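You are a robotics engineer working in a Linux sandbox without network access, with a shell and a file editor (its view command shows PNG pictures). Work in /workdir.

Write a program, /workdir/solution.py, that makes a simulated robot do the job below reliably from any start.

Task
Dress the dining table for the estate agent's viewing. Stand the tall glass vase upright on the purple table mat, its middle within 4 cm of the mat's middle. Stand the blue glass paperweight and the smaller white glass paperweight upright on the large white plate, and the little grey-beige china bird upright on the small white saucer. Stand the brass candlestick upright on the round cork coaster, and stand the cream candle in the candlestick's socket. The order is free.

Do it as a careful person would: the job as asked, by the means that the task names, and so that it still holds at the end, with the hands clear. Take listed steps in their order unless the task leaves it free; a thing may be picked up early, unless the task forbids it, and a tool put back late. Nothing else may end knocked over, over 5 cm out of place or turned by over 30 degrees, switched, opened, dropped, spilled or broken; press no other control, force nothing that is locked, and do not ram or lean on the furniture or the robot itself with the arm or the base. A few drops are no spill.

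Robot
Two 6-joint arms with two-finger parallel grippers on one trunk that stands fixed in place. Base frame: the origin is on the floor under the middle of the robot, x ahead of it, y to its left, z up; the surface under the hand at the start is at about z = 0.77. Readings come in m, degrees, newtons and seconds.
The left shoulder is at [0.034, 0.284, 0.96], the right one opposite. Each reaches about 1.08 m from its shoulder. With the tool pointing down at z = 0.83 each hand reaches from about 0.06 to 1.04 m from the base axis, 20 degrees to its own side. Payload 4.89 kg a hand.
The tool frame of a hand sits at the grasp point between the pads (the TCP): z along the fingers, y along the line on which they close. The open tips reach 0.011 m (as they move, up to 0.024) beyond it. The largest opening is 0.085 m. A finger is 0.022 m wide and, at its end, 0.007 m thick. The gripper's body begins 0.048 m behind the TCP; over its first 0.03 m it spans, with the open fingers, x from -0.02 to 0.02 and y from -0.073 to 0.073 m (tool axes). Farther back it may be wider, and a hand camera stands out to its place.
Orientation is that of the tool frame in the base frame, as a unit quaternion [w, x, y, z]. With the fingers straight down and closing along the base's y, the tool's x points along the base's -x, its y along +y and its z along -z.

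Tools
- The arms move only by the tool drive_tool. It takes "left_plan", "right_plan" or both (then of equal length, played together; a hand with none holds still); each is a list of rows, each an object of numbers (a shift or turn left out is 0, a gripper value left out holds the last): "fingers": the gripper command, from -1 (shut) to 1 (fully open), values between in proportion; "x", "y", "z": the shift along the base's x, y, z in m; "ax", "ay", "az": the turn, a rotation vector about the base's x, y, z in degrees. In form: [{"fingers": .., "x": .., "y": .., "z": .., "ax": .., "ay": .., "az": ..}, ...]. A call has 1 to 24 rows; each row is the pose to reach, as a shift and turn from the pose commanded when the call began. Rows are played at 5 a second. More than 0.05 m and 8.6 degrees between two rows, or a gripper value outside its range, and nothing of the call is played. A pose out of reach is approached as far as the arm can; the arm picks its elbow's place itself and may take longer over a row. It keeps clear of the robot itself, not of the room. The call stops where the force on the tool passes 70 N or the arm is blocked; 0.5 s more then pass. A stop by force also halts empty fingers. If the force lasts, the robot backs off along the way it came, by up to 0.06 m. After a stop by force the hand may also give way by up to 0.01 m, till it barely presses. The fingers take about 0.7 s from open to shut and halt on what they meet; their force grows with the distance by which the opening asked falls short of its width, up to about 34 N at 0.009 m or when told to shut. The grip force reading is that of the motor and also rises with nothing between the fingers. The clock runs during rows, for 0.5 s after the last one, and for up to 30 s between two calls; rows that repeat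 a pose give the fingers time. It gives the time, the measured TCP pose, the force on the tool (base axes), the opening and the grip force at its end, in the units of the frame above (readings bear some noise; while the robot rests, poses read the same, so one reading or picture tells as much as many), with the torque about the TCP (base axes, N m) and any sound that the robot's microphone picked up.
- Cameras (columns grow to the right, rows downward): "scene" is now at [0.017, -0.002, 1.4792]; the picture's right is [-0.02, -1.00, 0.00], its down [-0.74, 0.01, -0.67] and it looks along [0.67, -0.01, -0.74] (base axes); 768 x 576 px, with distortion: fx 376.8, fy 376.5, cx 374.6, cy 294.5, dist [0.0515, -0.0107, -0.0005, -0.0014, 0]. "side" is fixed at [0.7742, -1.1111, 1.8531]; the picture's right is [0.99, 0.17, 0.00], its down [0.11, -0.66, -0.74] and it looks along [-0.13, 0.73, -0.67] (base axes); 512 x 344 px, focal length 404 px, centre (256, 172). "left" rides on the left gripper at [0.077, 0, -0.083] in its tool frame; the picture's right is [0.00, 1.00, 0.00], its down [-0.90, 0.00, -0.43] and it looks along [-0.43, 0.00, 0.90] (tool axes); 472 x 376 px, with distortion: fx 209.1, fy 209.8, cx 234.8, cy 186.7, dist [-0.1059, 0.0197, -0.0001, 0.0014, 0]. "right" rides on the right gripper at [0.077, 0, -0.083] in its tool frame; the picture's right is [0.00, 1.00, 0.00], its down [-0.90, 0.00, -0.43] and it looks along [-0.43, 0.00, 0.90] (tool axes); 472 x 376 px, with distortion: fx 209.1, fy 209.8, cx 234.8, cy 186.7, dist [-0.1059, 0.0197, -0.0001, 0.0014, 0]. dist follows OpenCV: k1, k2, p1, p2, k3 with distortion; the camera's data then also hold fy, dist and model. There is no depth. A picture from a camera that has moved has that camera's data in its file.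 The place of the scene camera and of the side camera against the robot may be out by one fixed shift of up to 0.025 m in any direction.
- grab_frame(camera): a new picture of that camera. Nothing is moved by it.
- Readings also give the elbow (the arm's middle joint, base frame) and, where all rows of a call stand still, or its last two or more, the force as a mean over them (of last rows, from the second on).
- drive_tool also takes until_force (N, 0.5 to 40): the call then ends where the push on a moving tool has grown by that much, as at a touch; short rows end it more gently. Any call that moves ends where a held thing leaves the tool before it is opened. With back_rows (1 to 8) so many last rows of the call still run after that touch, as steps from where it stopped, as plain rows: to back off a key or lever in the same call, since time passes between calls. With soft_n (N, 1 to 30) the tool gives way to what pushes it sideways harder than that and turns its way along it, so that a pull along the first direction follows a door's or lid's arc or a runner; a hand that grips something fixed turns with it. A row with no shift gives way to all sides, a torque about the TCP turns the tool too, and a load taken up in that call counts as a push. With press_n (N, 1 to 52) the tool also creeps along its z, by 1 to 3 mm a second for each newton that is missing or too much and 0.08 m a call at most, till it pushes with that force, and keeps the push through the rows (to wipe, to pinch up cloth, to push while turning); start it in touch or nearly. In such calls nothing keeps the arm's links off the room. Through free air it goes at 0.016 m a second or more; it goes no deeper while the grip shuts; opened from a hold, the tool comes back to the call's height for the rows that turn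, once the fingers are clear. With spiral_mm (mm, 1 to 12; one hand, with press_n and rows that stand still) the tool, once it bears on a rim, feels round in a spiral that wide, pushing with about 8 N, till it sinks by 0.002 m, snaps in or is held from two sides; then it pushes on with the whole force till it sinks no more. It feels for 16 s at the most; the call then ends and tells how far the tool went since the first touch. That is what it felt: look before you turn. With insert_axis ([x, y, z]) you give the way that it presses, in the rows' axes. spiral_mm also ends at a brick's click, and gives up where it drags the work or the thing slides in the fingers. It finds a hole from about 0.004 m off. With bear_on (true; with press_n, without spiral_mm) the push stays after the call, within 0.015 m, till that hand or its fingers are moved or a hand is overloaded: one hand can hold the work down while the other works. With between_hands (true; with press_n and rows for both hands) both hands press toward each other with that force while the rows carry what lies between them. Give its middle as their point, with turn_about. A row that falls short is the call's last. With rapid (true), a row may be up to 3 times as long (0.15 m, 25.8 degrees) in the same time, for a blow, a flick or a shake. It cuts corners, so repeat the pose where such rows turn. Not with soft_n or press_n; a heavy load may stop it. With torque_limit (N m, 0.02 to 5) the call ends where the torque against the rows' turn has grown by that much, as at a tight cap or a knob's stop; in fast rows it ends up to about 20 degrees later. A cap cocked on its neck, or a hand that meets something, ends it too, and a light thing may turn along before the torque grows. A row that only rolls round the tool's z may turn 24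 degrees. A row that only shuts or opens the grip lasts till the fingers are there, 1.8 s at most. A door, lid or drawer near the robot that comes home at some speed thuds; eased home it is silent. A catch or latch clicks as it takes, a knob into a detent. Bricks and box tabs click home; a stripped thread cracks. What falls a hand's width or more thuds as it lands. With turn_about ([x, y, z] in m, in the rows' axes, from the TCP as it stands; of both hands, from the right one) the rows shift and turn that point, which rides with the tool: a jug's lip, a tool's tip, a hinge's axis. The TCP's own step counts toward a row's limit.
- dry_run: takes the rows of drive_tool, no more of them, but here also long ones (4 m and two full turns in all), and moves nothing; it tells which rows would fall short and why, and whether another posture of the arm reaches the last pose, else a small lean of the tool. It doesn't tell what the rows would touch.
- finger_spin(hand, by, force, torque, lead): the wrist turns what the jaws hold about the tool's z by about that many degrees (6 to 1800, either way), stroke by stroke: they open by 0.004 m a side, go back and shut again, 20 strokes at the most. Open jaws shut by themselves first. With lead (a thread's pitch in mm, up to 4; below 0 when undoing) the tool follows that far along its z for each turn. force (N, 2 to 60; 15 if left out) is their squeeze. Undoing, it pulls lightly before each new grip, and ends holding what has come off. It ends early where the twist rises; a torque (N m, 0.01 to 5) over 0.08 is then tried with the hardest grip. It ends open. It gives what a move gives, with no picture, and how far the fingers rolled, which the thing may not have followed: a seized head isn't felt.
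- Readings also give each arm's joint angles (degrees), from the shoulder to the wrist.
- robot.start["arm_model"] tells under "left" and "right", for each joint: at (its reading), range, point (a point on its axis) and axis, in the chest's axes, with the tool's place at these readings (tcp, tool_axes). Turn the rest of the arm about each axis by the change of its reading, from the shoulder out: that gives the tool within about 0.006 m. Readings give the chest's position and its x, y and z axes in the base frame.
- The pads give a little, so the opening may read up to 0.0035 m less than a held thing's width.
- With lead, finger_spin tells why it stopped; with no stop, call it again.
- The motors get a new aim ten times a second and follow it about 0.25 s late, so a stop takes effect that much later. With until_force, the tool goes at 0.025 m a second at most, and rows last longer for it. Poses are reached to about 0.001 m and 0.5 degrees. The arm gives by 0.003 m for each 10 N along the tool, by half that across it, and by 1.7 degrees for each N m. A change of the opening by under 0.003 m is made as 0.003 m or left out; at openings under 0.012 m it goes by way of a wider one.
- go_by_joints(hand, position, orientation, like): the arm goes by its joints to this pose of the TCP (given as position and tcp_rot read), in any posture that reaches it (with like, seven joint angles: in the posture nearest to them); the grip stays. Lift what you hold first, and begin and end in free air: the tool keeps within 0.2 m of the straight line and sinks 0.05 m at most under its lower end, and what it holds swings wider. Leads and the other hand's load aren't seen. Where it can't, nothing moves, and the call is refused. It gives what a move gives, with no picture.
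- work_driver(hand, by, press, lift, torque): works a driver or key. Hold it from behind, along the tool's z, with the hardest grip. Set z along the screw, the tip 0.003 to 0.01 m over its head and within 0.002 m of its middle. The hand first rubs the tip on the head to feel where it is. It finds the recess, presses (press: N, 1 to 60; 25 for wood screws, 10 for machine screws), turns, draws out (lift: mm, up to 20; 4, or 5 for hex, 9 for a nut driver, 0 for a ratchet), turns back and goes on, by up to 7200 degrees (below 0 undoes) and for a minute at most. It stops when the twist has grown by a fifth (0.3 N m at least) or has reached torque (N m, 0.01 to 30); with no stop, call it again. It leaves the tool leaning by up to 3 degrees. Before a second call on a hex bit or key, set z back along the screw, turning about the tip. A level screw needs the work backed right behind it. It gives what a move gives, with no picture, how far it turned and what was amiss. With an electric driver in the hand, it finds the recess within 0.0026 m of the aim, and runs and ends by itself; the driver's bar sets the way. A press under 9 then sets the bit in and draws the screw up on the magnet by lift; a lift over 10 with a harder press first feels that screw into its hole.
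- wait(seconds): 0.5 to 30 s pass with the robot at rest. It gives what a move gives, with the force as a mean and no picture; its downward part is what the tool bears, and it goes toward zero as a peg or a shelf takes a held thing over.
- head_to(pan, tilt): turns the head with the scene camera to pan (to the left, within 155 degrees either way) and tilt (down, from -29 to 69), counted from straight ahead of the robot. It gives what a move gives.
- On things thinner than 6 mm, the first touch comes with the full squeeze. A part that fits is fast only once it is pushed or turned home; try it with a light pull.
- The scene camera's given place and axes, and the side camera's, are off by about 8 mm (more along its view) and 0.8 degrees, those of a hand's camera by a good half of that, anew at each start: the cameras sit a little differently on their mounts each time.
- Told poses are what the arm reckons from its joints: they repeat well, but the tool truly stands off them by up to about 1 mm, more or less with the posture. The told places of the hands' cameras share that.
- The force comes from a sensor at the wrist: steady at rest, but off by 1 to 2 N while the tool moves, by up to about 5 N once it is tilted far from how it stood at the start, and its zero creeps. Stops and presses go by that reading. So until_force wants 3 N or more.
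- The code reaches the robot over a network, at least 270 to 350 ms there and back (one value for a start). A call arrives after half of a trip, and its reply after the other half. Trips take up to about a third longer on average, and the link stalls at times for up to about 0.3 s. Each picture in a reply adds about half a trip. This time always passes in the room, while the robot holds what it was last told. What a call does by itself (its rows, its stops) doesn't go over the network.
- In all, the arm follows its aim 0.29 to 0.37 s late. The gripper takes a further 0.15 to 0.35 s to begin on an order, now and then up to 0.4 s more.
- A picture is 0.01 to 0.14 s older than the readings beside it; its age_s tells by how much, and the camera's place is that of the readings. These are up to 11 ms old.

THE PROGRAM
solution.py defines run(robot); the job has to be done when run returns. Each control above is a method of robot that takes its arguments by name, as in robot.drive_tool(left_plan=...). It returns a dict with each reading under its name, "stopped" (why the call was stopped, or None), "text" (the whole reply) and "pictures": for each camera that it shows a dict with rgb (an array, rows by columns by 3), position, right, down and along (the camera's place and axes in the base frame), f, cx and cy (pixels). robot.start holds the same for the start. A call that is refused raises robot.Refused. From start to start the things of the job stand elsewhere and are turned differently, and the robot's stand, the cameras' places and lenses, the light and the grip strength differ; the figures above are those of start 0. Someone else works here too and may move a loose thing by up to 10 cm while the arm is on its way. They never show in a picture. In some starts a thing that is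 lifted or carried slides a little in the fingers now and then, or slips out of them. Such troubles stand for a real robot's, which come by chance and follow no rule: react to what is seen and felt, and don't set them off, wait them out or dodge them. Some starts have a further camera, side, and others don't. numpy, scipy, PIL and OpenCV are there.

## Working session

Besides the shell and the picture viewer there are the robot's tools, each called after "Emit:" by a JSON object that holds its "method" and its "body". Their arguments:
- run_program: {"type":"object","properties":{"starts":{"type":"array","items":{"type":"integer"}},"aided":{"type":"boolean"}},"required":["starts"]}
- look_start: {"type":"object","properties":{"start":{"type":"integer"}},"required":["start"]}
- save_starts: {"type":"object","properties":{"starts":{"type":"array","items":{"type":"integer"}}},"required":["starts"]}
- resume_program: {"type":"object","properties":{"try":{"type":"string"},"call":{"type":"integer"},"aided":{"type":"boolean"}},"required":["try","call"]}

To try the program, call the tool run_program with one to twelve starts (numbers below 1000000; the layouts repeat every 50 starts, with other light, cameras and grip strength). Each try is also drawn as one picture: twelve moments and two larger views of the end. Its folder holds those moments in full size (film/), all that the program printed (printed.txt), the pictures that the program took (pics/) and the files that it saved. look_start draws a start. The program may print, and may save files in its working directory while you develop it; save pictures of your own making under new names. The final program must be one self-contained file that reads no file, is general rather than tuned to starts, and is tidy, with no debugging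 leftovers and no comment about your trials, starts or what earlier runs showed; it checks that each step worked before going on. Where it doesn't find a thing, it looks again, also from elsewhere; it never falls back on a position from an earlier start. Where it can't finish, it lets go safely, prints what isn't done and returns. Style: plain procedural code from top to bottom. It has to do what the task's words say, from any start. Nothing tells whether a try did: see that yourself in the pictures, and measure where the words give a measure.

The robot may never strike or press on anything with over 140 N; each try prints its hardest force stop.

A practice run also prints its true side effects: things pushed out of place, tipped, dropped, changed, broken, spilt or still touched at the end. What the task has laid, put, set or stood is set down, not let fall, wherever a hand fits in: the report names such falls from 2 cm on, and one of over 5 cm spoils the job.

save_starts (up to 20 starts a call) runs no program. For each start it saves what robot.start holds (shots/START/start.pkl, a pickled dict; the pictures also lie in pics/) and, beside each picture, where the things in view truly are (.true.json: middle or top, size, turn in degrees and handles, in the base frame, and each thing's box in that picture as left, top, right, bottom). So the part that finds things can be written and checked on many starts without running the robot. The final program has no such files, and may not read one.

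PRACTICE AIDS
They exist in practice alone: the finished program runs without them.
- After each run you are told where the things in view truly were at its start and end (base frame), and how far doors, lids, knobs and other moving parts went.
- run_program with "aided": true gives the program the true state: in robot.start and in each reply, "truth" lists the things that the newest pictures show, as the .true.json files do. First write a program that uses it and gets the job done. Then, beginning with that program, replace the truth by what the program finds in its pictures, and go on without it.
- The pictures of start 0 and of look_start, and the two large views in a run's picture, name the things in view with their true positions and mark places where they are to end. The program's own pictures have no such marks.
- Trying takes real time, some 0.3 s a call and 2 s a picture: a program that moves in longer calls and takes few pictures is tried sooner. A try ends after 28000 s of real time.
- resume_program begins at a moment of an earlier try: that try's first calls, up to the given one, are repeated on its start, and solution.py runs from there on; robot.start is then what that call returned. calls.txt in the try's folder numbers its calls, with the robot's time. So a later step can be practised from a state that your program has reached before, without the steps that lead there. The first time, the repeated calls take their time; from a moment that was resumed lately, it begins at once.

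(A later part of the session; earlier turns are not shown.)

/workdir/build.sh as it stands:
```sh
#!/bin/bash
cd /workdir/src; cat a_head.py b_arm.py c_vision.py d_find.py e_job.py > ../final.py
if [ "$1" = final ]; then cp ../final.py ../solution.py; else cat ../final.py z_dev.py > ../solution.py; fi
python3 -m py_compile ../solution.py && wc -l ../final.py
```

Emit:
{"method": "run_program", "body": {"starts": [34,36,40,44,45,46,47,48,49,0], "aided": true}}

```text
start 34: the program ran to its end; ended at 402 s after 223 calls; force stops 0; side effects: none; picture: runs/019_start34/film.png
truly, at the start (base frame, m): tall glass vase middle [0.732, 0.044, 0.939], turned 2.0 degrees; table mat middle [0.94, 0.01, 0.773], turned -90.0 degrees; glass paperweight middle [0.76, -0.224, 0.805], turned -140.0 degrees; dinner plate middle [0.824, -0.473, 0.782], turned 180.0 degrees; glass paperweight middle [0.589, -0.227, 0.793], turned -124.0 degrees; china bird middle [0.549, -0.08, 0.796], turned 20.0 degrees; saucer middle [0.909, 0.415, 0.78], turned -91.0 degrees; brass candlestick middle [0.753, 0.313, 0.84], turned 29.0 degrees; coaster middle [0.581, 0.082, 0.773], turned -117.0 degrees; dinner candle middle [0.573, 0.31, 0.78], turned -90.0 degrees; left candlestick's socket top [0.753, 0.313, 0.882], turned 29.0 degrees; salt shaker middle [0.65, 0.5, 0.814], turned -90.0 degrees
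truly, at the end (base frame, m): tall glass vase middle [0.949, 0.01, 0.945], turned 3.0 degrees; table mat middle [0.94, 0.01, 0.773], turned -90.0 degrees; glass paperweight middle [0.866, -0.476, 0.812], turned -140.0 degrees; dinner plate middle [0.824, -0.473, 0.782], turned 180.0 degrees; glass paperweight middle [0.778, -0.471, 0.799], turned -124.0 degrees; china bird middle [0.901, 0.415, 0.802], turned 10.0 degrees; saucer middle [0.909, 0.415, 0.78], turned -91.0 degrees; brass candlestick middle [0.581, 0.084, 0.845], turned 9.0 degrees; coaster middle [0.581, 0.082, 0.773], turned -117.0 degrees; dinner candle middle [0.582, 0.084, 0.988], turned 51.0 degrees; left candlestick's socket top [0.581, 0.084, 0.887], turned 9.0 degrees; salt shaker middle [0.65, 0.5, 0.814], turned -90.0 degrees
replan bird scramble 338 [0.7  0.38 0.78] 0.059
Trouble: scrambled
poke 1.0 poke -0.1 poke -0.2 poke -0.2 poke 22.4 real 858 robot 401.9

start 36: the program ran to its end; ended at 382 s after 191 calls; force stops 0; side effects: none; picture: runs/019_start36/film.png
truly, at the start (base frame, m): tall glass vase middle [0.799, -0.07, 0.939], turned -180.0 degrees; table mat middle [0.99, -0.04, 0.773], turned -90.0 degrees; glass paperweight middle [0.603, -0.473, 0.805], turned -21.0 degrees; dinner plate middle [0.88, -0.362, 0.782], turned -87.0 degrees; glass paperweight middle [0.655, -0.275, 0.793], turned -107.0 degrees; china bird middle [0.613, -0.054, 0.796], turned -67.0 degrees; saucer middle [0.94, 0.323, 0.78], turned -122.0 degrees; brass candlestick middle [0.792, 0.092, 0.84], turned -67.0 degrees; coaster middle [0.654, 0.138, 0.773], turned 0.0 degrees; dinner candle middle [0.623, 0.26, 0.78], turned -90.0 degrees; left candlestick's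 socket top [0.792, 0.092, 0.882], turned -67.0 degrees; salt shaker middle [0.7, 0.45, 0.814], turned -90.0 degrees
truly, at the end (base frame, m): tall glass vase middle [0.981, -0.042, 0.945], turned 177.0 degrees; table mat middle [0.99, -0.04, 0.773], turned -90.0 degrees; glass paperweight middle [0.923, -0.359, 0.812], turned -21.0 degrees; dinner plate middle [0.88, -0.362, 0.782], turned -87.0 degrees; glass paperweight middle [0.837, -0.368, 0.799], turned -96.0 degrees; china bird middle [0.933, 0.326, 0.802], turned -24.0 degrees; saucer middle [0.94, 0.323, 0.78], turned -122.0 degrees; brass candlestick middle [0.655, 0.141, 0.845], turned -67.0 degrees; coaster middle [0.654, 0.138, 0.773], turned 0.0 degrees; dinner candle middle [0.654, 0.142, 0.988], turned 55.0 degrees; left candlestick's socket top [0.655, 0.141, 0.887], turned -67.0 degrees
scramble 345 [0.66 0.39 0.78] 0.048
Trouble: scrambled
poke 23.2 real 714 robot 381.8

start 40: the program ran to its end; ended at 340 s after 168 calls; force stops 0; side effects: none; picture: runs/019_start40/film.png
truly, at the start (base frame, m): tall glass vase middle [0.679, -0.041, 0.939], turned 35.0 degrees; table mat middle [0.89, 0.01, 0.773], turned -90.0 degrees; glass paperweight middle [0.536, -0.339, 0.805], turned 47.0 degrees; dinner plate middle [0.764, -0.459, 0.782], turned -77.0 degrees; glass paperweight middle [0.516, -0.223, 0.793], turned 3.0 degrees; china bird middle [0.498, -0.105, 0.796], turned 98.0 degrees; saucer middle [0.878, 0.246, 0.78], turned 2.0 degrees; brass candlestick middle [0.723, 0.339, 0.84], turned -76.0 degrees; coaster middle [0.503, 0.121, 0.773], turned -142.0 degrees; dinner candle middle [0.523, 0.31, 0.78], turned -90.0 degrees; left candlestick's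 socket top [0.723, 0.339, 0.882], turned -76.0 degrees; salt shaker middle [0.6, 0.5, 0.814], turned -90.0 degrees
truly, at the end (base frame, m): tall glass vase middle [0.9, 0.009, 0.945], turned 37.0 degrees; table mat middle [0.89, 0.01, 0.773], turned -90.0 degrees; glass paperweight middle [0.806, -0.461, 0.812], turned 67.0 degrees; dinner plate middle [0.764, -0.459, 0.782], turned -77.0 degrees; glass paperweight middle [0.72, -0.458, 0.799], turned 29.0 degrees; china bird middle [0.882, 0.24, 0.802], turned 130.0 degrees; saucer middle [0.878, 0.246, 0.78], turned 2.0 degrees; brass candlestick middle [0.504, 0.122, 0.845], turned -77.0 degrees; coaster middle [0.503, 0.121, 0.773], turned -142.0 degrees; dinner candle middle [0.504, 0.122, 0.988], turned 51.0 degrees; left candlestick's socket top [0.504, 0.122, 0.887], turned -77.0 degrees; salt shaker middle [0.6, 0.5, 0.814], turned -90.0 degrees
scramble 191 [ 0.55 -0.08  0.78] 0.12
Trouble: scrambled
poke 22.6 real 708 robot 340.2

start 44: the program ran to its end; ended at 327 s after 173 calls; force stops 0; side effects: none; picture: runs/019_start44/film.png
truly, at the start (base frame, m): tall glass vase middle [0.655, -0.017, 0.939], turned -85.0 degrees; table mat middle [0.89, 0.01, 0.773], turned -90.0 degrees; glass paperweight middle [0.702, -0.5, 0.805], turned 3.0 degrees; dinner plate middle [0.78, -0.29, 0.782], turned -90.0 degrees; glass paperweight middle [0.492, -0.214, 0.793], turned -129.0 degrees; china bird middle [0.488, -0.066, 0.796], turned -9.0 degrees; saucer middle [0.843, 0.364, 0.78], turned 72.0 degrees; brass candlestick middle [0.712, 0.176, 0.84], turned 107.0 degrees; coaster middle [0.569, 0.199, 0.773], turned 146.0 degrees; dinner candle middle [0.523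, 0.31, 0.78], turned -90.0 degrees; left candlestick's socket top [0.712, 0.176, 0.882], turned 107.0 degrees; salt shaker middle [0.6, 0.5, 0.814], turned -90.0 degrees
truly, at the end (base frame, m): tall glass vase middle [0.882, 0.009, 0.945], turned -87.0 degrees; table mat middle [0.89, 0.01, 0.773], turned -90.0 degrees; glass paperweight middle [0.819, -0.283, 0.812], turned 3.0 degrees; dinner plate middle [0.78, -0.29, 0.782], turned -90.0 degrees; glass paperweight middle [0.734, -0.301, 0.799], turned -128.0 degrees; china bird middle [0.834, 0.365, 0.802], turned -7.0 degrees; saucer middle [0.843, 0.364, 0.78], turned 72.0 degrees; brass candlestick middle [0.57, 0.201, 0.845], turned 107.0 degrees; coaster middle [0.569, 0.199, 0.773], turned 146.0 degrees; dinner candle middle [0.57, 0.202, 0.988], turned 41.0 degrees; left candlestick's socket top [0.57, 0.201, 0.887], turned 107.0 degrees; salt shaker middle [0.6, 0.5, 0.814], turned -90.0 degrees
scramble 141 [ 0.5  -0.05  0.78] 0.135
Trouble: scrambled
poke 22.7 real 688 robot 326.7

start 45: the program ran to its end; ended at 353 s after 187 calls; force stops 0; side effects: none; picture: runs/019_start45/film.png
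truly, at the start (base frame, m): tall glass vase middle [0.75, 0.034, 0.939], turned -175.0 degrees; table mat middle [0.94, 0.01, 0.773], turned -90.0 degrees; glass paperweight middle [0.679, -0.51, 0.805], turned 18.0 degrees; dinner plate middle [0.83, -0.29, 0.782], turned -90.0 degrees; glass paperweight middle [0.539, -0.107, 0.793], turned -45.0 degrees; china bird middle [0.585, -0.001, 0.796], turned 179.0 degrees; saucer middle [0.836, 0.348, 0.78], turned -18.0 degrees; brass candlestick middle [0.759, 0.171, 0.84], turned 101.0 degrees; coaster middle [0.569, 0.143, 0.773], turned -80.0 degrees; dinner candle middle [0.573, 0.31, 0.78], turned -90.0 degrees; left candlestick's socket top [0.759, 0.171, 0.882], turned 101.0 degrees
truly, at the end (base frame, m): tall glass vase middle [0.932, 0.008, 0.945], turned -175.0 degrees; table mat middle [0.94, 0.01, 0.773], turned -90.0 degrees; glass paperweight middle [0.868, -0.283, 0.812], turned 18.0 degrees; dinner plate middle [0.83, -0.29, 0.782], turned -90.0 degrees; glass paperweight middle [0.783, -0.301, 0.799], turned -74.0 degrees; china bird middle [0.847, 0.348, 0.802], turned -179.0 degrees; saucer middle [0.836, 0.348, 0.78], turned -18.0 degrees; brass candlestick middle [0.569, 0.145, 0.845], turned 90.0 degrees; coaster middle [0.57, 0.143, 0.773], turned -80.0 degrees; dinner candle middle [0.568, 0.145, 0.988], turned 51.0 degrees; left candlestick's socket top [0.569, 0.145, 0.887], turned 90.0 degrees; salt shaker middle [0.65, 0.5, 0.814], turned -90.0 degrees
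replan stick STOP 203.6 do_job:stick stopped in row 5 (left hand): the held thing left the tool; the comman
Trouble: the left hand was held up: stopped in row 5 (left hand): the held thing left the tool; the commanded pose is now the measured one
scramble 270 [0.78 0.16 0.78] 0.028
Trouble: scrambled
poke 21.8 real 748 robot 353.0

start 46: the program ran to its end; ended at 323 s after 170 calls; force stops 0; side effects: none; picture: runs/019_start46/film.png
truly, at the start (base frame, m): tall glass vase middle [0.748, -0.125, 0.939], turned -87.0 degrees; table mat middle [0.94, -0.04, 0.773], turned -90.0 degrees; glass paperweight middle [0.559, -0.598, 0.805], turned 33.0 degrees; dinner plate middle [0.83, -0.34, 0.782], turned -90.0 degrees; glass paperweight middle [0.594, -0.249, 0.793], turned -129.0 degrees; china bird middle [0.612, -0.074, 0.796], turned 90.0 degrees; saucer middle [0.925, 0.245, 0.78], turned -178.0 degrees; brass candlestick middle [0.692, 0.352, 0.84], turned 65.0 degrees; coaster middle [0.596, 0.061, 0.773], turned -161.0 degrees; dinner candle middle [0.573, 0.26, 0.78], turned -90.0 degrees; left candlestick's socket top [0.692, 0.352, 0.882], turned 65.0 degrees
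truly, at the end (base frame, m): tall glass vase middle [0.937, -0.038, 0.945], turned -88.0 degrees; table mat middle [0.94, -0.04, 0.773], turned -90.0 degrees; glass paperweight middle [0.871, -0.335, 0.812], turned 34.0 degrees; dinner plate middle [0.83, -0.34, 0.782], turned -90.0 degrees; glass paperweight middle [0.785, -0.347, 0.799], turned -129.0 degrees; china bird middle [0.934, 0.238, 0.802], turned 139.0 degrees; saucer middle [0.925, 0.245, 0.78], turned -178.0 degrees; brass candlestick middle [0.598, 0.063, 0.845], turned 65.0 degrees; coaster middle [0.596, 0.061, 0.773], turned -161.0 degrees; dinner candle middle [0.6, 0.062, 0.988], turned 51.0 degrees; left candlestick's socket top [0.598, 0.063, 0.887], turned 65.0 degrees; salt shaker middle [0.65, 0.45, 0.814], turned -90.0 degrees
scramble 131 [0.66 0.31 0.78] 0.069
Trouble: scrambled
poke 21.1 real 614 robot 322.6

start 47: the program ran to its end; ended at 325 s after 176 calls; force stops 0; side effects: none; picture: runs/019_start47/film.png
truly, at the start (base frame, m): tall glass vase middle [0.729, 0.014, 0.939], turned 118.0 degrees; table mat middle [0.94, 0.01, 0.773], turned -90.0 degrees; glass paperweight middle [0.573, -0.333, 0.805], turned 44.0 degrees; dinner plate middle [0.836, -0.386, 0.782], turned 94.0 degrees; glass paperweight middle [0.59, -0.163, 0.793], turned -54.0 degrees; china bird middle [0.776, -0.147, 0.796], turned -166.0 degrees; saucer middle [0.92, 0.26, 0.78], turned -90.0 degrees; brass candlestick middle [0.727, 0.3, 0.84], turned 0.0 degrees; coaster middle [0.547, 0.139, 0.773], turned -105.0 degrees; dinner candle middle [0.573, 0.31, 0.78], turned -90.0 degrees; left candlestick's socket top [0.727, 0.3, 0.882], turned 0.0 degrees
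truly, at the end (base frame, m): tall glass vase middle [0.933, 0.007, 0.945], turned 114.0 degrees; table mat middle [0.94, 0.01, 0.773], turned -90.0 degrees; glass paperweight middle [0.873, -0.385, 0.812], turned 55.0 degrees; dinner plate middle [0.836, -0.386, 0.782], turned 94.0 degrees; glass paperweight middle [0.786, -0.392, 0.799], turned -54.0 degrees; china bird middle [0.93, 0.26, 0.802], turned -178.0 degrees; saucer middle [0.92, 0.26, 0.78], turned -90.0 degrees; brass candlestick middle [0.548, 0.139, 0.845], turned -10.0 degrees; coaster middle [0.547, 0.139, 0.773], turned -105.0 degrees; dinner candle middle [0.548, 0.14, 0.988], turned 53.0 degrees; left candlestick's socket top [0.548, 0.139, 0.887], turned -10.0 degrees; salt shaker middle [0.65, 0.5, 0.814], turned -90.0 degrees
scramble 274 [0.55 0.43 0.78] 0.087
Trouble: scrambled
poke -0.7 poke 21.9 real 618 robot 324.6

start 48: the program ran to its end; ended at 340 s after 180 calls; force stops 0; side effects: none; picture: runs/019_start48/film.png
truly, at the start (base frame, m): tall glass vase middle [0.768, -0.036, 0.939], turned -1.0 degrees; table mat middle [0.99, 0.01, 0.773], turned -90.0 degrees; glass paperweight middle [0.672, -0.371, 0.805], turned -29.0 degrees; dinner plate middle [0.88, -0.29, 0.782], turned -90.0 degrees; glass paperweight middle [0.596, -0.129, 0.793], turned -8.0 degrees; china bird middle [0.623, 0.039, 0.796], turned 178.0 degrees; saucer middle [0.97, 0.26, 0.78], turned -90.0 degrees; brass candlestick middle [0.795, 0.338, 0.84], turned -27.0 degrees; coaster middle [0.615, 0.145, 0.773], turned -70.0 degrees; dinner candle middle [0.623, 0.31, 0.78], turned -90.0 degrees; left candlestick's socket top [0.795, 0.338, 0.882], turned -27.0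 degrees; salt shaker middle [0.7, 0.5, 0.814], turned -90.0 degrees
truly, at the end (base frame, m): tall glass vase middle [0.984, 0.01, 0.945], turned -2.0 degrees; table mat middle [0.99, 0.01, 0.773], turned -90.0 degrees; glass paperweight middle [0.915, -0.285, 0.812], turned -29.0 degrees; dinner plate middle [0.88, -0.29, 0.782], turned -90.0 degrees; glass paperweight middle [0.83, -0.3, 0.799], turned -7.0 degrees; china bird middle [0.98, 0.261, 0.802], turned -178.0 degrees; saucer middle [0.97, 0.26, 0.78], turned -90.0 degrees; brass candlestick middle [0.612, 0.147, 0.845], turned -38.0 degrees; coaster middle [0.615, 0.145, 0.773], turned -70.0 degrees; dinner candle middle [0.611, 0.147, 0.988], turned 52.0 degrees; left candlestick's socket top [0.612, 0.147, 0.887], turned -38.0 degrees
scramble 298 [0.63 0.37 0.78] 0.098
Trouble: scrambled
poke 1.8 poke -0.3 poke 21.5 real 647 robot 340.2

start 49: the program ran to its end; ended at 324 s after 175 calls; force stops 0; side effects: none; picture: runs/019_start49/film.png
truly, at the start (base frame, m): tall glass vase middle [0.78, -0.128, 0.939], turned 135.0 degrees; table mat middle [0.99, -0.04, 0.773], turned -90.0 degrees; glass paperweight middle [0.668, -0.596, 0.805], turned -94.0 degrees; dinner plate middle [0.87, -0.372, 0.782], turned -92.0 degrees; glass paperweight middle [0.623, -0.243, 0.793], turned 63.0 degrees; china bird middle [0.613, -0.107, 0.796], turned 77.0 degrees; saucer middle [0.886, 0.309, 0.78], turned 74.0 degrees; brass candlestick middle [0.8, 0.15, 0.84], turned -90.0 degrees; coaster middle [0.681, 0.121, 0.773], turned -102.0 degrees; dinner candle middle [0.623, 0.26, 0.78], turned -90.0 degrees; left candlestick's socket top [0.8, 0.15, 0.882], turned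 -90.0 degrees
truly, at the end (base frame, m): tall glass vase middle [0.983, -0.04, 0.945], turned 138.0 degrees; table mat middle [0.99, -0.04, 0.773], turned -90.0 degrees; glass paperweight middle [0.91, -0.37, 0.812], turned -94.0 degrees; dinner plate middle [0.87, -0.372, 0.782], turned -92.0 degrees; glass paperweight middle [0.823, -0.378, 0.799], turned 63.0 degrees; china bird middle [0.894, 0.299, 0.802], turned 129.0 degrees; saucer middle [0.886, 0.309, 0.78], turned 74.0 degrees; brass candlestick middle [0.683, 0.123, 0.845], turned -90.0 degrees; coaster middle [0.682, 0.121, 0.773], turned -102.0 degrees; dinner candle middle [0.681, 0.122, 0.988], turned 50.0 degrees; left candlestick's socket top [0.683, 0.123, 0.887], turned -90.0 degrees
scramble 111 [0.63 0.38 0.78] 0.073
Trouble: scrambled
poke 22.4 real 625 robot 324.1

start 0: the program ran to its end; ended at 361 s after 187 calls; force stops 0; side effects: none; picture: runs/019_start0/film.png
truly, at the start (base frame, m): tall glass vase middle [0.697, -0.06, 0.939], turned -88.0 degrees; table mat middle [0.94, 0.01, 0.773], turned -90.0 degrees; glass paperweight middle [0.6, -0.533, 0.805], turned 105.0 degrees; dinner plate middle [0.83, -0.29, 0.782], turned -90.0 degrees; glass paperweight middle [0.587, -0.238, 0.793], turned -16.0 degrees; china bird middle [0.556, -0.076, 0.796], turned 65.0 degrees; saucer middle [0.896, 0.332, 0.78], turned 0.0 degrees; brass candlestick middle [0.707, 0.404, 0.84], turned 97.0 degrees; coaster middle [0.558, 0.172, 0.773], turned 108.0 degrees; dinner candle middle [0.573, 0.31, 0.78], turned -90.0 degrees; left candlestick's socket top [0.707, 0.404, 0.882], turned 97.0 degrees
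truly, at the end (base frame, m): tall glass vase middle [0.932, 0.005, 0.945], turned -88.0 degrees; table mat middle [0.94, 0.01, 0.773], turned -90.0 degrees; glass paperweight middle [0.865, -0.285, 0.812], turned 105.0 degrees; dinner plate middle [0.83, -0.29, 0.782], turned -90.0 degrees; glass paperweight middle [0.779, -0.301, 0.799], turned -16.0 degrees; china bird middle [0.889, 0.33, 0.802], turned 21.0 degrees; saucer middle [0.896, 0.332, 0.78], turned 0.0 degrees; brass candlestick middle [0.557, 0.173, 0.845], turned 92.0 degrees; coaster middle [0.559, 0.172, 0.773], turned 108.0 degrees; dinner candle middle [0.556, 0.173, 0.988], turned 51.0 degrees; left candlestick's socket top [0.557, 0.173, 0.887], turned 92.0 degrees; salt shaker middle [0.65, 0.5, 0.814], turned -90.0 degrees
STOP 205.0 do_job:stick stopped in row 5 (left hand): the held thing left the tool; the comman
Trouble: the left hand was held up: stopped in row 5 (left hand): the held thing left the tool; the commanded pose is now the measured one
scramble 42 [0.75 0.47 0.78] 0.067
Trouble: scrambled
poke 22.0 real 722 robot 360.6
```

```bash
cd /workdir && ./build.sh final && wc -l solution.py && cat src/a_head.py src/b_arm.py
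```

```text
1391 ../final.py
1391 solution.py
"""Dress the dining table: vase, paperweights, bird, candlestick and candle."""
from itertools import product

import cv2
import numpy as np
from scipy import ndimage
from scipy.optimize import least_squares
from scipy.spatial.transform import Rotation

TABLE = 0.77
SEAT = 0.776              # top of the mat and the coaster, floor of the plate and the saucer
UP = np.array([0.0, 0.0, 1.0])
SIDE = {"left": 1, "right": -1}
FULL_OPENING = 0.085
CAMERA_IN_HAND = np.array([0.077, 0.0, -0.083])

VASE_RADIUS, VASE_HEIGHT = 0.061, 0.338
STICK_HEIGHT, CUP_RADIUS, SOCKET_RADIUS = 0.139, 0.014, 0.011
CANDLE_LENGTH, CANDLE_RADIUS = 0.194, 0.0105
INSERTED = 0.015          # a candle that has sunk this far is in the socket
SIGHT_GAP = 0.025         # with its foot this far above the socket, the candle leaves the socket in sight

# What things are stood on, with the radius within which they stand at the height SEAT.
SUPPORTS = {"mat": 0.13, "plate": 0.09, "saucer": 0.05, "coaster": 0.05}

# The room that a standing thing takes, as upright cylinders: (radius, height).
BULK = {
    "vase": [(VASE_RADIUS, VASE_HEIGHT)],
    "blue": [(0.038, 0.055), (0.028, 0.071)],
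    "white": [(0.03, 0.046)],
    "bird": [(0.032, 0.053), (0.05, 0.04)],
    "stick": [(0.045, 0.014), (0.028, 0.025), (0.02, STICK_HEIGHT)],
    "salt": [(0.02, 0.088)],
    "candle": [(CANDLE_RADIUS, CANDLE_LENGTH)],
}
# The raised rims of the china: (inner radius, outer radius, height).
RIMS = {"plate": (0.085, 0.137, 0.025), "saucer": (0.05, 0.076, 0.02)}

state = {}                # the robot, its newest readings, where the things are, what is held


class Trouble(Exception):
    """A step did not work and has to be taken up again from a fresh look."""


# ---------------------------------------------------------------- geometry

def unit(v):
    return v / np.linalg.norm(v, axis=-1, keepdims=True)


def turn(axis, degrees):
    return Rotation.from_rotvec(np.asarray(axis, float) * degrees, degrees=True).as_matrix()


def heading(degrees):
    return np.array([np.cos(np.radians(degrees)), np.sin(np.radians(degrees)), 0.0])


def bearing(v):
    return np.degrees(np.arctan2(v[1], v[0]))


def aim(yaw=0.0, tilt=0.0):
    """Tool axes with the fingers swung up from straight down by tilt, toward the heading yaw."""
    return turn(UP, yaw) @ turn([0, 1, 0], -tilt) @ np.diag([-1.0, 1.0, -1.0])


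def flat(v):
    return float(np.hypot(v[0], v[1]))


def at_height(p, z):
    return np.array([p[0], p[1], z])


# ---------------------------------------------------------------- arm model and clearance

def opposite(hand):
    return "left" if hand == "right" else "right"


def arm_base(hand):
    return np.array([0.06, 0.42 * SIDE[hand], 0.96])


def tip_reach(width):
    """How far the fingertips stand beyond the TCP at this opening."""
    return np.sqrt(0.0575 ** 2 - (width / 2 - 0.0055) ** 2) - 0.033


def posture(hand, places, rots):
    """Elbow-up solution for tool poses: slack to the joint limits (degrees), roll joint, link points."""
    side, base = SIDE[hand], arm_base(hand)
    upper, fore, offset = 0.425, 0.392, 0.134
    along = rots[:, :, 2]
    wrist3 = places - 0.242 * along
    rho = np.hypot(*(wrist3 - base)[:, :2].T)
    pan = np.arctan2(*(wrist3 - base)[:, 1::-1].T) + side * np.arcsin(np.minimum(1, offset / rho))
    out = np.stack([np.cos(pan), np.sin(pan), 0 * pan], 1)
    across = np.cross(UP, out)
    link = unit(np.cross(along, across) + 1e-9)
    wrist2 = wrist3 - 0.1 * link
    u, v = np.sum((wrist2 - base) * out, 1), wrist2[:, 2] - base[2]
    span = np.hypot(u, v)
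    bend = np.arccos(np.clip((span ** 2 - upper ** 2 - fore ** 2) / (2 * upper * fore), -1, 1))
    lean = np.arctan2(u, v) - np.arctan2(fore * np.sin(bend), upper + fore * np.cos(bend))
    pitch = np.degrees(np.arctan2(link[:, 2], np.sum(link * out, 1)) + lean + bend)
    swing = np.degrees(np.arccos(np.clip(np.sum(along * across, 1), -1, 1)))
    roll = np.degrees(np.arctan2(-np.sum(rots[:, :, 1] * link, 1), -np.sum(rots[:, :, 0] * link, 1)))
    slack = np.min([(0.808 - span) * 400, (rho - 0.2) * 400, 150 - np.degrees(bend), 250 - pitch, pitch - 30,
                    65 - np.abs(swing - 90), 172 - np.abs(roll)], 0)
    wrist1 = wrist2 + 0.127 * side * across
    elbow = base + upper * (np.sin(lean)[:, None] * out + np.cos(lean)[:, None] * UP)
    return slack, roll, (wrist3, wrist2, wrist1, elbow)


def body(hand, places, rots, width, load=()):
    """Spheres that cover the hand (the fingers' four first), its load and the arm: slack, roll, centres and radii."""
    slack, roll, (wrist3, wrist2, wrist1, elbow) = posture(hand, places, rots)
    tip = tip_reach(width)
    finger = ((width / 2 + 0.001, tip - 0.008, 0.011), (width / 2 + 0.012, tip - 0.034, 0.017),
              (0.044 + 0.15 * width, -0.055, 0.02))
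    tool = [(0, side * y, z, r) for y, z, r in finger for side in (1, -1)]
    tool += [(0, 0, -0.072, 0.028), (0.077, 0, -0.088, 0.025), (0.05, 0, -0.11, 0.025)]
    tool += [(0, 0, -z, 0.045) for z in (0.11, 0.15, 0.19, 0.23, 0.265)]
    tool = np.array(tool + list(load))
    centres = [places[:, None] + np.einsum("nij,mj->nmi", rots, tool[:, :3])]
    for a, b, shares in ((wrist3, wrist2, (0.5, 1.0)), (wrist2, wrist1, (0.35, 0.7, 1.1)),
                         (wrist1, elbow, np.linspace(0.12, 1, 8))):
        centres.append(a[:, None] + np.array(shares)[:, None] * (b - a)[:, None])
    centres = np.concatenate(centres, 1)
    radii = np.r_[tool[:, 3], np.full(centres.shape[1] - len(tool), 0.052)]
    return slack, roll, centres, radii


def lying(thing):
    return thing["rot"][2, 2] < 0.7


def cylinders(skip=()):
    """The things on the table as rows of x, y, radius and top height."""
    rows = [(9.0, 9.0, 0.0, TABLE)]
    for name, thing in state["things"].items():
        foot = thing["foot"]
        if name in RIMS:
            inner, outer, height = RIMS[name]
            rows += [(*(foot + (inner + outer) / 2 * heading(a))[:2], (outer - inner) / 2, TABLE + height)
                     for a in range(0, 360, 15)]
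        elif name in BULK and name not in skip and lying(thing):
            for radius, length in BULK[name]:
                spots = foot + np.arange(0, length + 0.005, 0.012)[:, None] * thing["rot"][:, 2]
                rows += [(x, y, radius, z + radius) for x, y, z in spots]
        elif name in BULK and name not in skip:
            rows += [(*foot[:2], radius, foot[2] + height) for radius, height in BULK[name]]
    return np.array(rows)


def clearance(hand, places, rots, width, load=(), skip=(), other_arm=True):
    """Slack to the joint limits and the free distance (m) at each of the tool poses."""
    slack, roll, centres, radii = body(hand, places, rots, width, load)
    things = cylinders(skip)
    aside = np.linalg.norm(centres[:, :, None, :2] - things[:, :2], axis=3) - things[:, 2]
    above = centres[:, :, None, 2] - things[:, 3]
    gap = np.where((aside > 0) & (above > 0), np.hypot(aside, above), np.maximum(aside, above))
    free = (gap.min(2) - radii).min(1)
    free = np.minimum(free, (centres[:, 4:, 2] - TABLE - radii[4:]).min(1))
    if other_arm:
        other = opposite(hand)
        p, rot = pose(other)
        _, _, theirs, their_radii = body(other, p[None], rot[None], opening(other), load_of(other))
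        apart = np.linalg.norm(centres[:, :, None] - theirs[0], axis=3) - radii[:, None] - their_radii
        free = np.minimum(free, apart.min((1, 2)))
    return slack, roll, free


# ---------------------------------------------------------------- moving

def command(name, **arguments):
    reply = getattr(state["robot"], name)(**arguments)
    state["now"].update(reply)
    return reply


def pose(hand):
    w, x, y, z = state["now"][hand + "_tcp_rot"]
    return np.array(state["now"][hand + "_position"], float), Rotation.from_quat([x, y, z, w]).as_matrix()


def opening(hand):
    return state["now"][hand + "_gripper_width"]


def force(hand):
    return np.array(state["now"][hand + "_contact_force"], float)


def load_of(hand):
    return state["held"][hand]["spheres"] if hand in state["held"] else ()


def held_thing(hand):
    """Where the thing in this hand is now."""
    (p, rot), held = pose(hand), state["held"][hand]
    return {"foot": p + rot @ held["foot"], "rot": rot @ held["rot"]}


def fingers(width):
    return float(np.clip(2 * width / FULL_OPENING - 1, -1, 1))


def turning(hand, start, goal, shares):
    """Tool axes at these shares of the way between two poses, and the whole angle; the wrist rolls the way it can."""
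    (p, rot), (q, rot_to) = start, goal
    swing = Rotation.align_vectors([rot_to[:, 2]], [rot[:, 2]])[0]
    twist = bearing((swing.as_matrix() @ rot).T @ rot_to[:, 0])
    roll, roll_to = posture(hand, np.array([p, q]), np.array([rot, rot_to]))[1]
    if abs(twist) > 45:
        twist += 360 * round((roll - roll_to - twist) / 360)
    swing = swing.as_rotvec(degrees=True)
    return [turn(swing, share) @ rot @ turn(UP, share * twist) for share in shares], np.hypot(np.linalg.norm(swing), twist)


def sample(hand, stops, step, step_degrees, count=None):
    """Tool poses along straight legs through the stops, the first stop left out."""
    places, rots = [], []
    for start, goal in zip(stops, stops[1:]):
        size = max(np.linalg.norm(goal[0] - start[0]) / step, turning(hand, start, goal, ())[1] / step_degrees)
        shares = np.linspace(0, 1, 1 + (count or int(np.ceil(size - 0.02))))[1:]
        places += [start[0] + share * (goal[0] - start[0]) for share in shares]
        rots += turning(hand, start, goal, shares)[0]
    if not places:
        places, rots = [stops[-1][0]], [stops[-1][1]]
    return np.array(places), np.array(rots)


def play(tracks, width=None, **options):
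    """Drive one or both hands through equally long tracks of poses; returns why it stopped, or None."""
    origin = {hand: pose(hand) for hand in tracks}
    length = len(next(iter(tracks.values()))[0])
    per_call = int(np.ceil(length / np.ceil(length / 24)))
    for first in range(0, length, per_call):
        plans = {}
        for hand, (places, rots) in tracks.items():
            p, rot = origin[hand]
            rows = []
            for q, rot_to in zip(places[first:first + per_call], rots[first:first + per_call]):
                swing = Rotation.from_matrix(rot_to @ rot.T).as_rotvec(degrees=True)
                rows.append(dict(zip(("x", "y", "z", "ax", "ay", "az"), map(float, np.r_[q - p, swing]))))
                origin[hand] = q, rot_to
            if width is not None:
                rows[0]["fingers"] = fingers(width)
            plans[hand + "_plan"] = rows
        stopped = command("drive_tool", **plans, **options)["stopped"]
        if stopped:
            return stopped
    return None


def go(hand, place, rot=None, step=0.03, width=None, **options):
    """Move in a straight line to a pose."""
    start = pose(hand)
    goal = (np.asarray(place, float), start[1] if rot is None else rot)
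    return play({hand: sample(hand, [start, goal], step, 7)}, width, **options)


def go_both(goals, step=0.04, width=None, **options):
    legs = {hand: [pose(hand), goal] for hand, goal in goals.items()}
    count = max(len(sample(hand, leg, step, 7)[0]) for hand, leg in legs.items())
    return play({hand: sample(hand, leg, step, 7, count) for hand, leg in legs.items()}, width, **options)


def shift(hands, by, step, **options):
    """Move one or both hands by the same vector, which leaves their hold on each other as it is."""
    return go_both({hand: (pose(hand)[0] + by, pose(hand)[1]) for hand in hands}, step, **options)


def set_jaws(hands, width):
    command("drive_tool", **{hand + "_plan": [{"fingers": fingers(width)}] for hand in hands})


def routes(hand, start, goal):
    """Ways from one tool pose to another, the short and low ones first."""
    (p, rot), (q, rot_to) = start, goal
    base = arm_base(hand)
    yield [start, goal]
    (half,), _ = turning(hand, start, goal, [0.5])
    across = np.cross(UP, unit(at_height(q - p, 0) + 1e-9))
    for rise in (0.0, 0.02, 0.04, 0.07, 0.11, 0.16, 0.24, 0.34):
        z = max(p[2], q[2]) + rise
        if hand in state["held"] and rise < 0.03:
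            for aside in (0.04, -0.04, 0.08, -0.08, 0.12, -0.12, 0.17, -0.17):
                for first, last in ((0.3, 0.7), (0.0, 0.7), (0.3, 1.0), (0.0, 1.0)):
                    a, b = (at_height(p + share * (q - p), z) + aside * across for share in (first, last))
                    if min(a[0], b[0]) > min(p[0], q[0], state["edge"] + 0.07) - 0.001:
                        yield [start, (at_height(p, z), rot), (a, rot), (b, rot_to), (at_height(q, z), rot_to), goal]
        for draw_in in (0.0, 0.12):
            a, b = (at_height(e, z) - draw_in * unit(at_height(e - base, 0)) for e in (p, q))
            yield [start, (a, rot), (b, rot_to), goal]
            for share in (0.85, 0.65):
                via = at_height(base + share * ((p + q) / 2 - base), z)
                yield [start, (a, rot), (via, half), (b, rot_to), goal]
            via = np.array([0.55, 0.36 * SIDE[hand], z])
            yield [start, (a, rot), (via, aim(0, 20)), (b, rot_to), goal]


def travel(hand, place, rot, width=None, margin=0.03, skip=(), step=0.04):
    """Take the hand, with what it holds, to a pose by a way that keeps clear of everything."""
    start, goal = pose(hand), (np.asarray(place, float), rot)
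    span = max(opening(hand), width or 0)
    ends = np.array([start[0], goal[0]]), np.array([start[1], goal[1]])
    end_slack, _, end_free = clearance(hand, *ends, span, load_of(hand), skip)
    best, best_excess = None, -np.inf
    for stops in routes(hand, start, goal):
        places, rots = sample(hand, stops, 0.015, 5)
        slack, roll, free = clearance(hand, places, rots, span, load_of(hand), skip)
        if slack.min() < min(0, end_slack.min() - 0.5) or np.abs(np.diff(roll)).max(initial=0) > 60:
            continue
        from_ends = np.linalg.norm(places[:, None] - ends[0], axis=2)
        wanted = np.minimum(margin, (end_free - 0.003 + 0.3 * from_ends).min(1))
        excess = (free - wanted).min()
        if excess > best_excess:
            best, best_excess = stops, excess
        if excess >= 0:
            break
    if best_excess < -0.6 * margin:
        raise Trouble(f"no clear way for the {hand} hand")
    stopped = play({hand: sample(hand, best, step, 7)}, width)
    if stopped or np.linalg.norm(pose(hand)[0] - goal[0]) > 0.015:
        raise Trouble(f"the {hand} hand was held up: {stopped}")


def park_pose(hand):
    return np.array([0.42, 0.52 * SIDE[hand], 1.18]), aim(0, 10)


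def park(hand):
    if np.linalg.norm(pose(hand)[0] - park_pose(hand)[0]) > 0.02:
        travel(hand, *park_pose(hand), margin=0.04)
```

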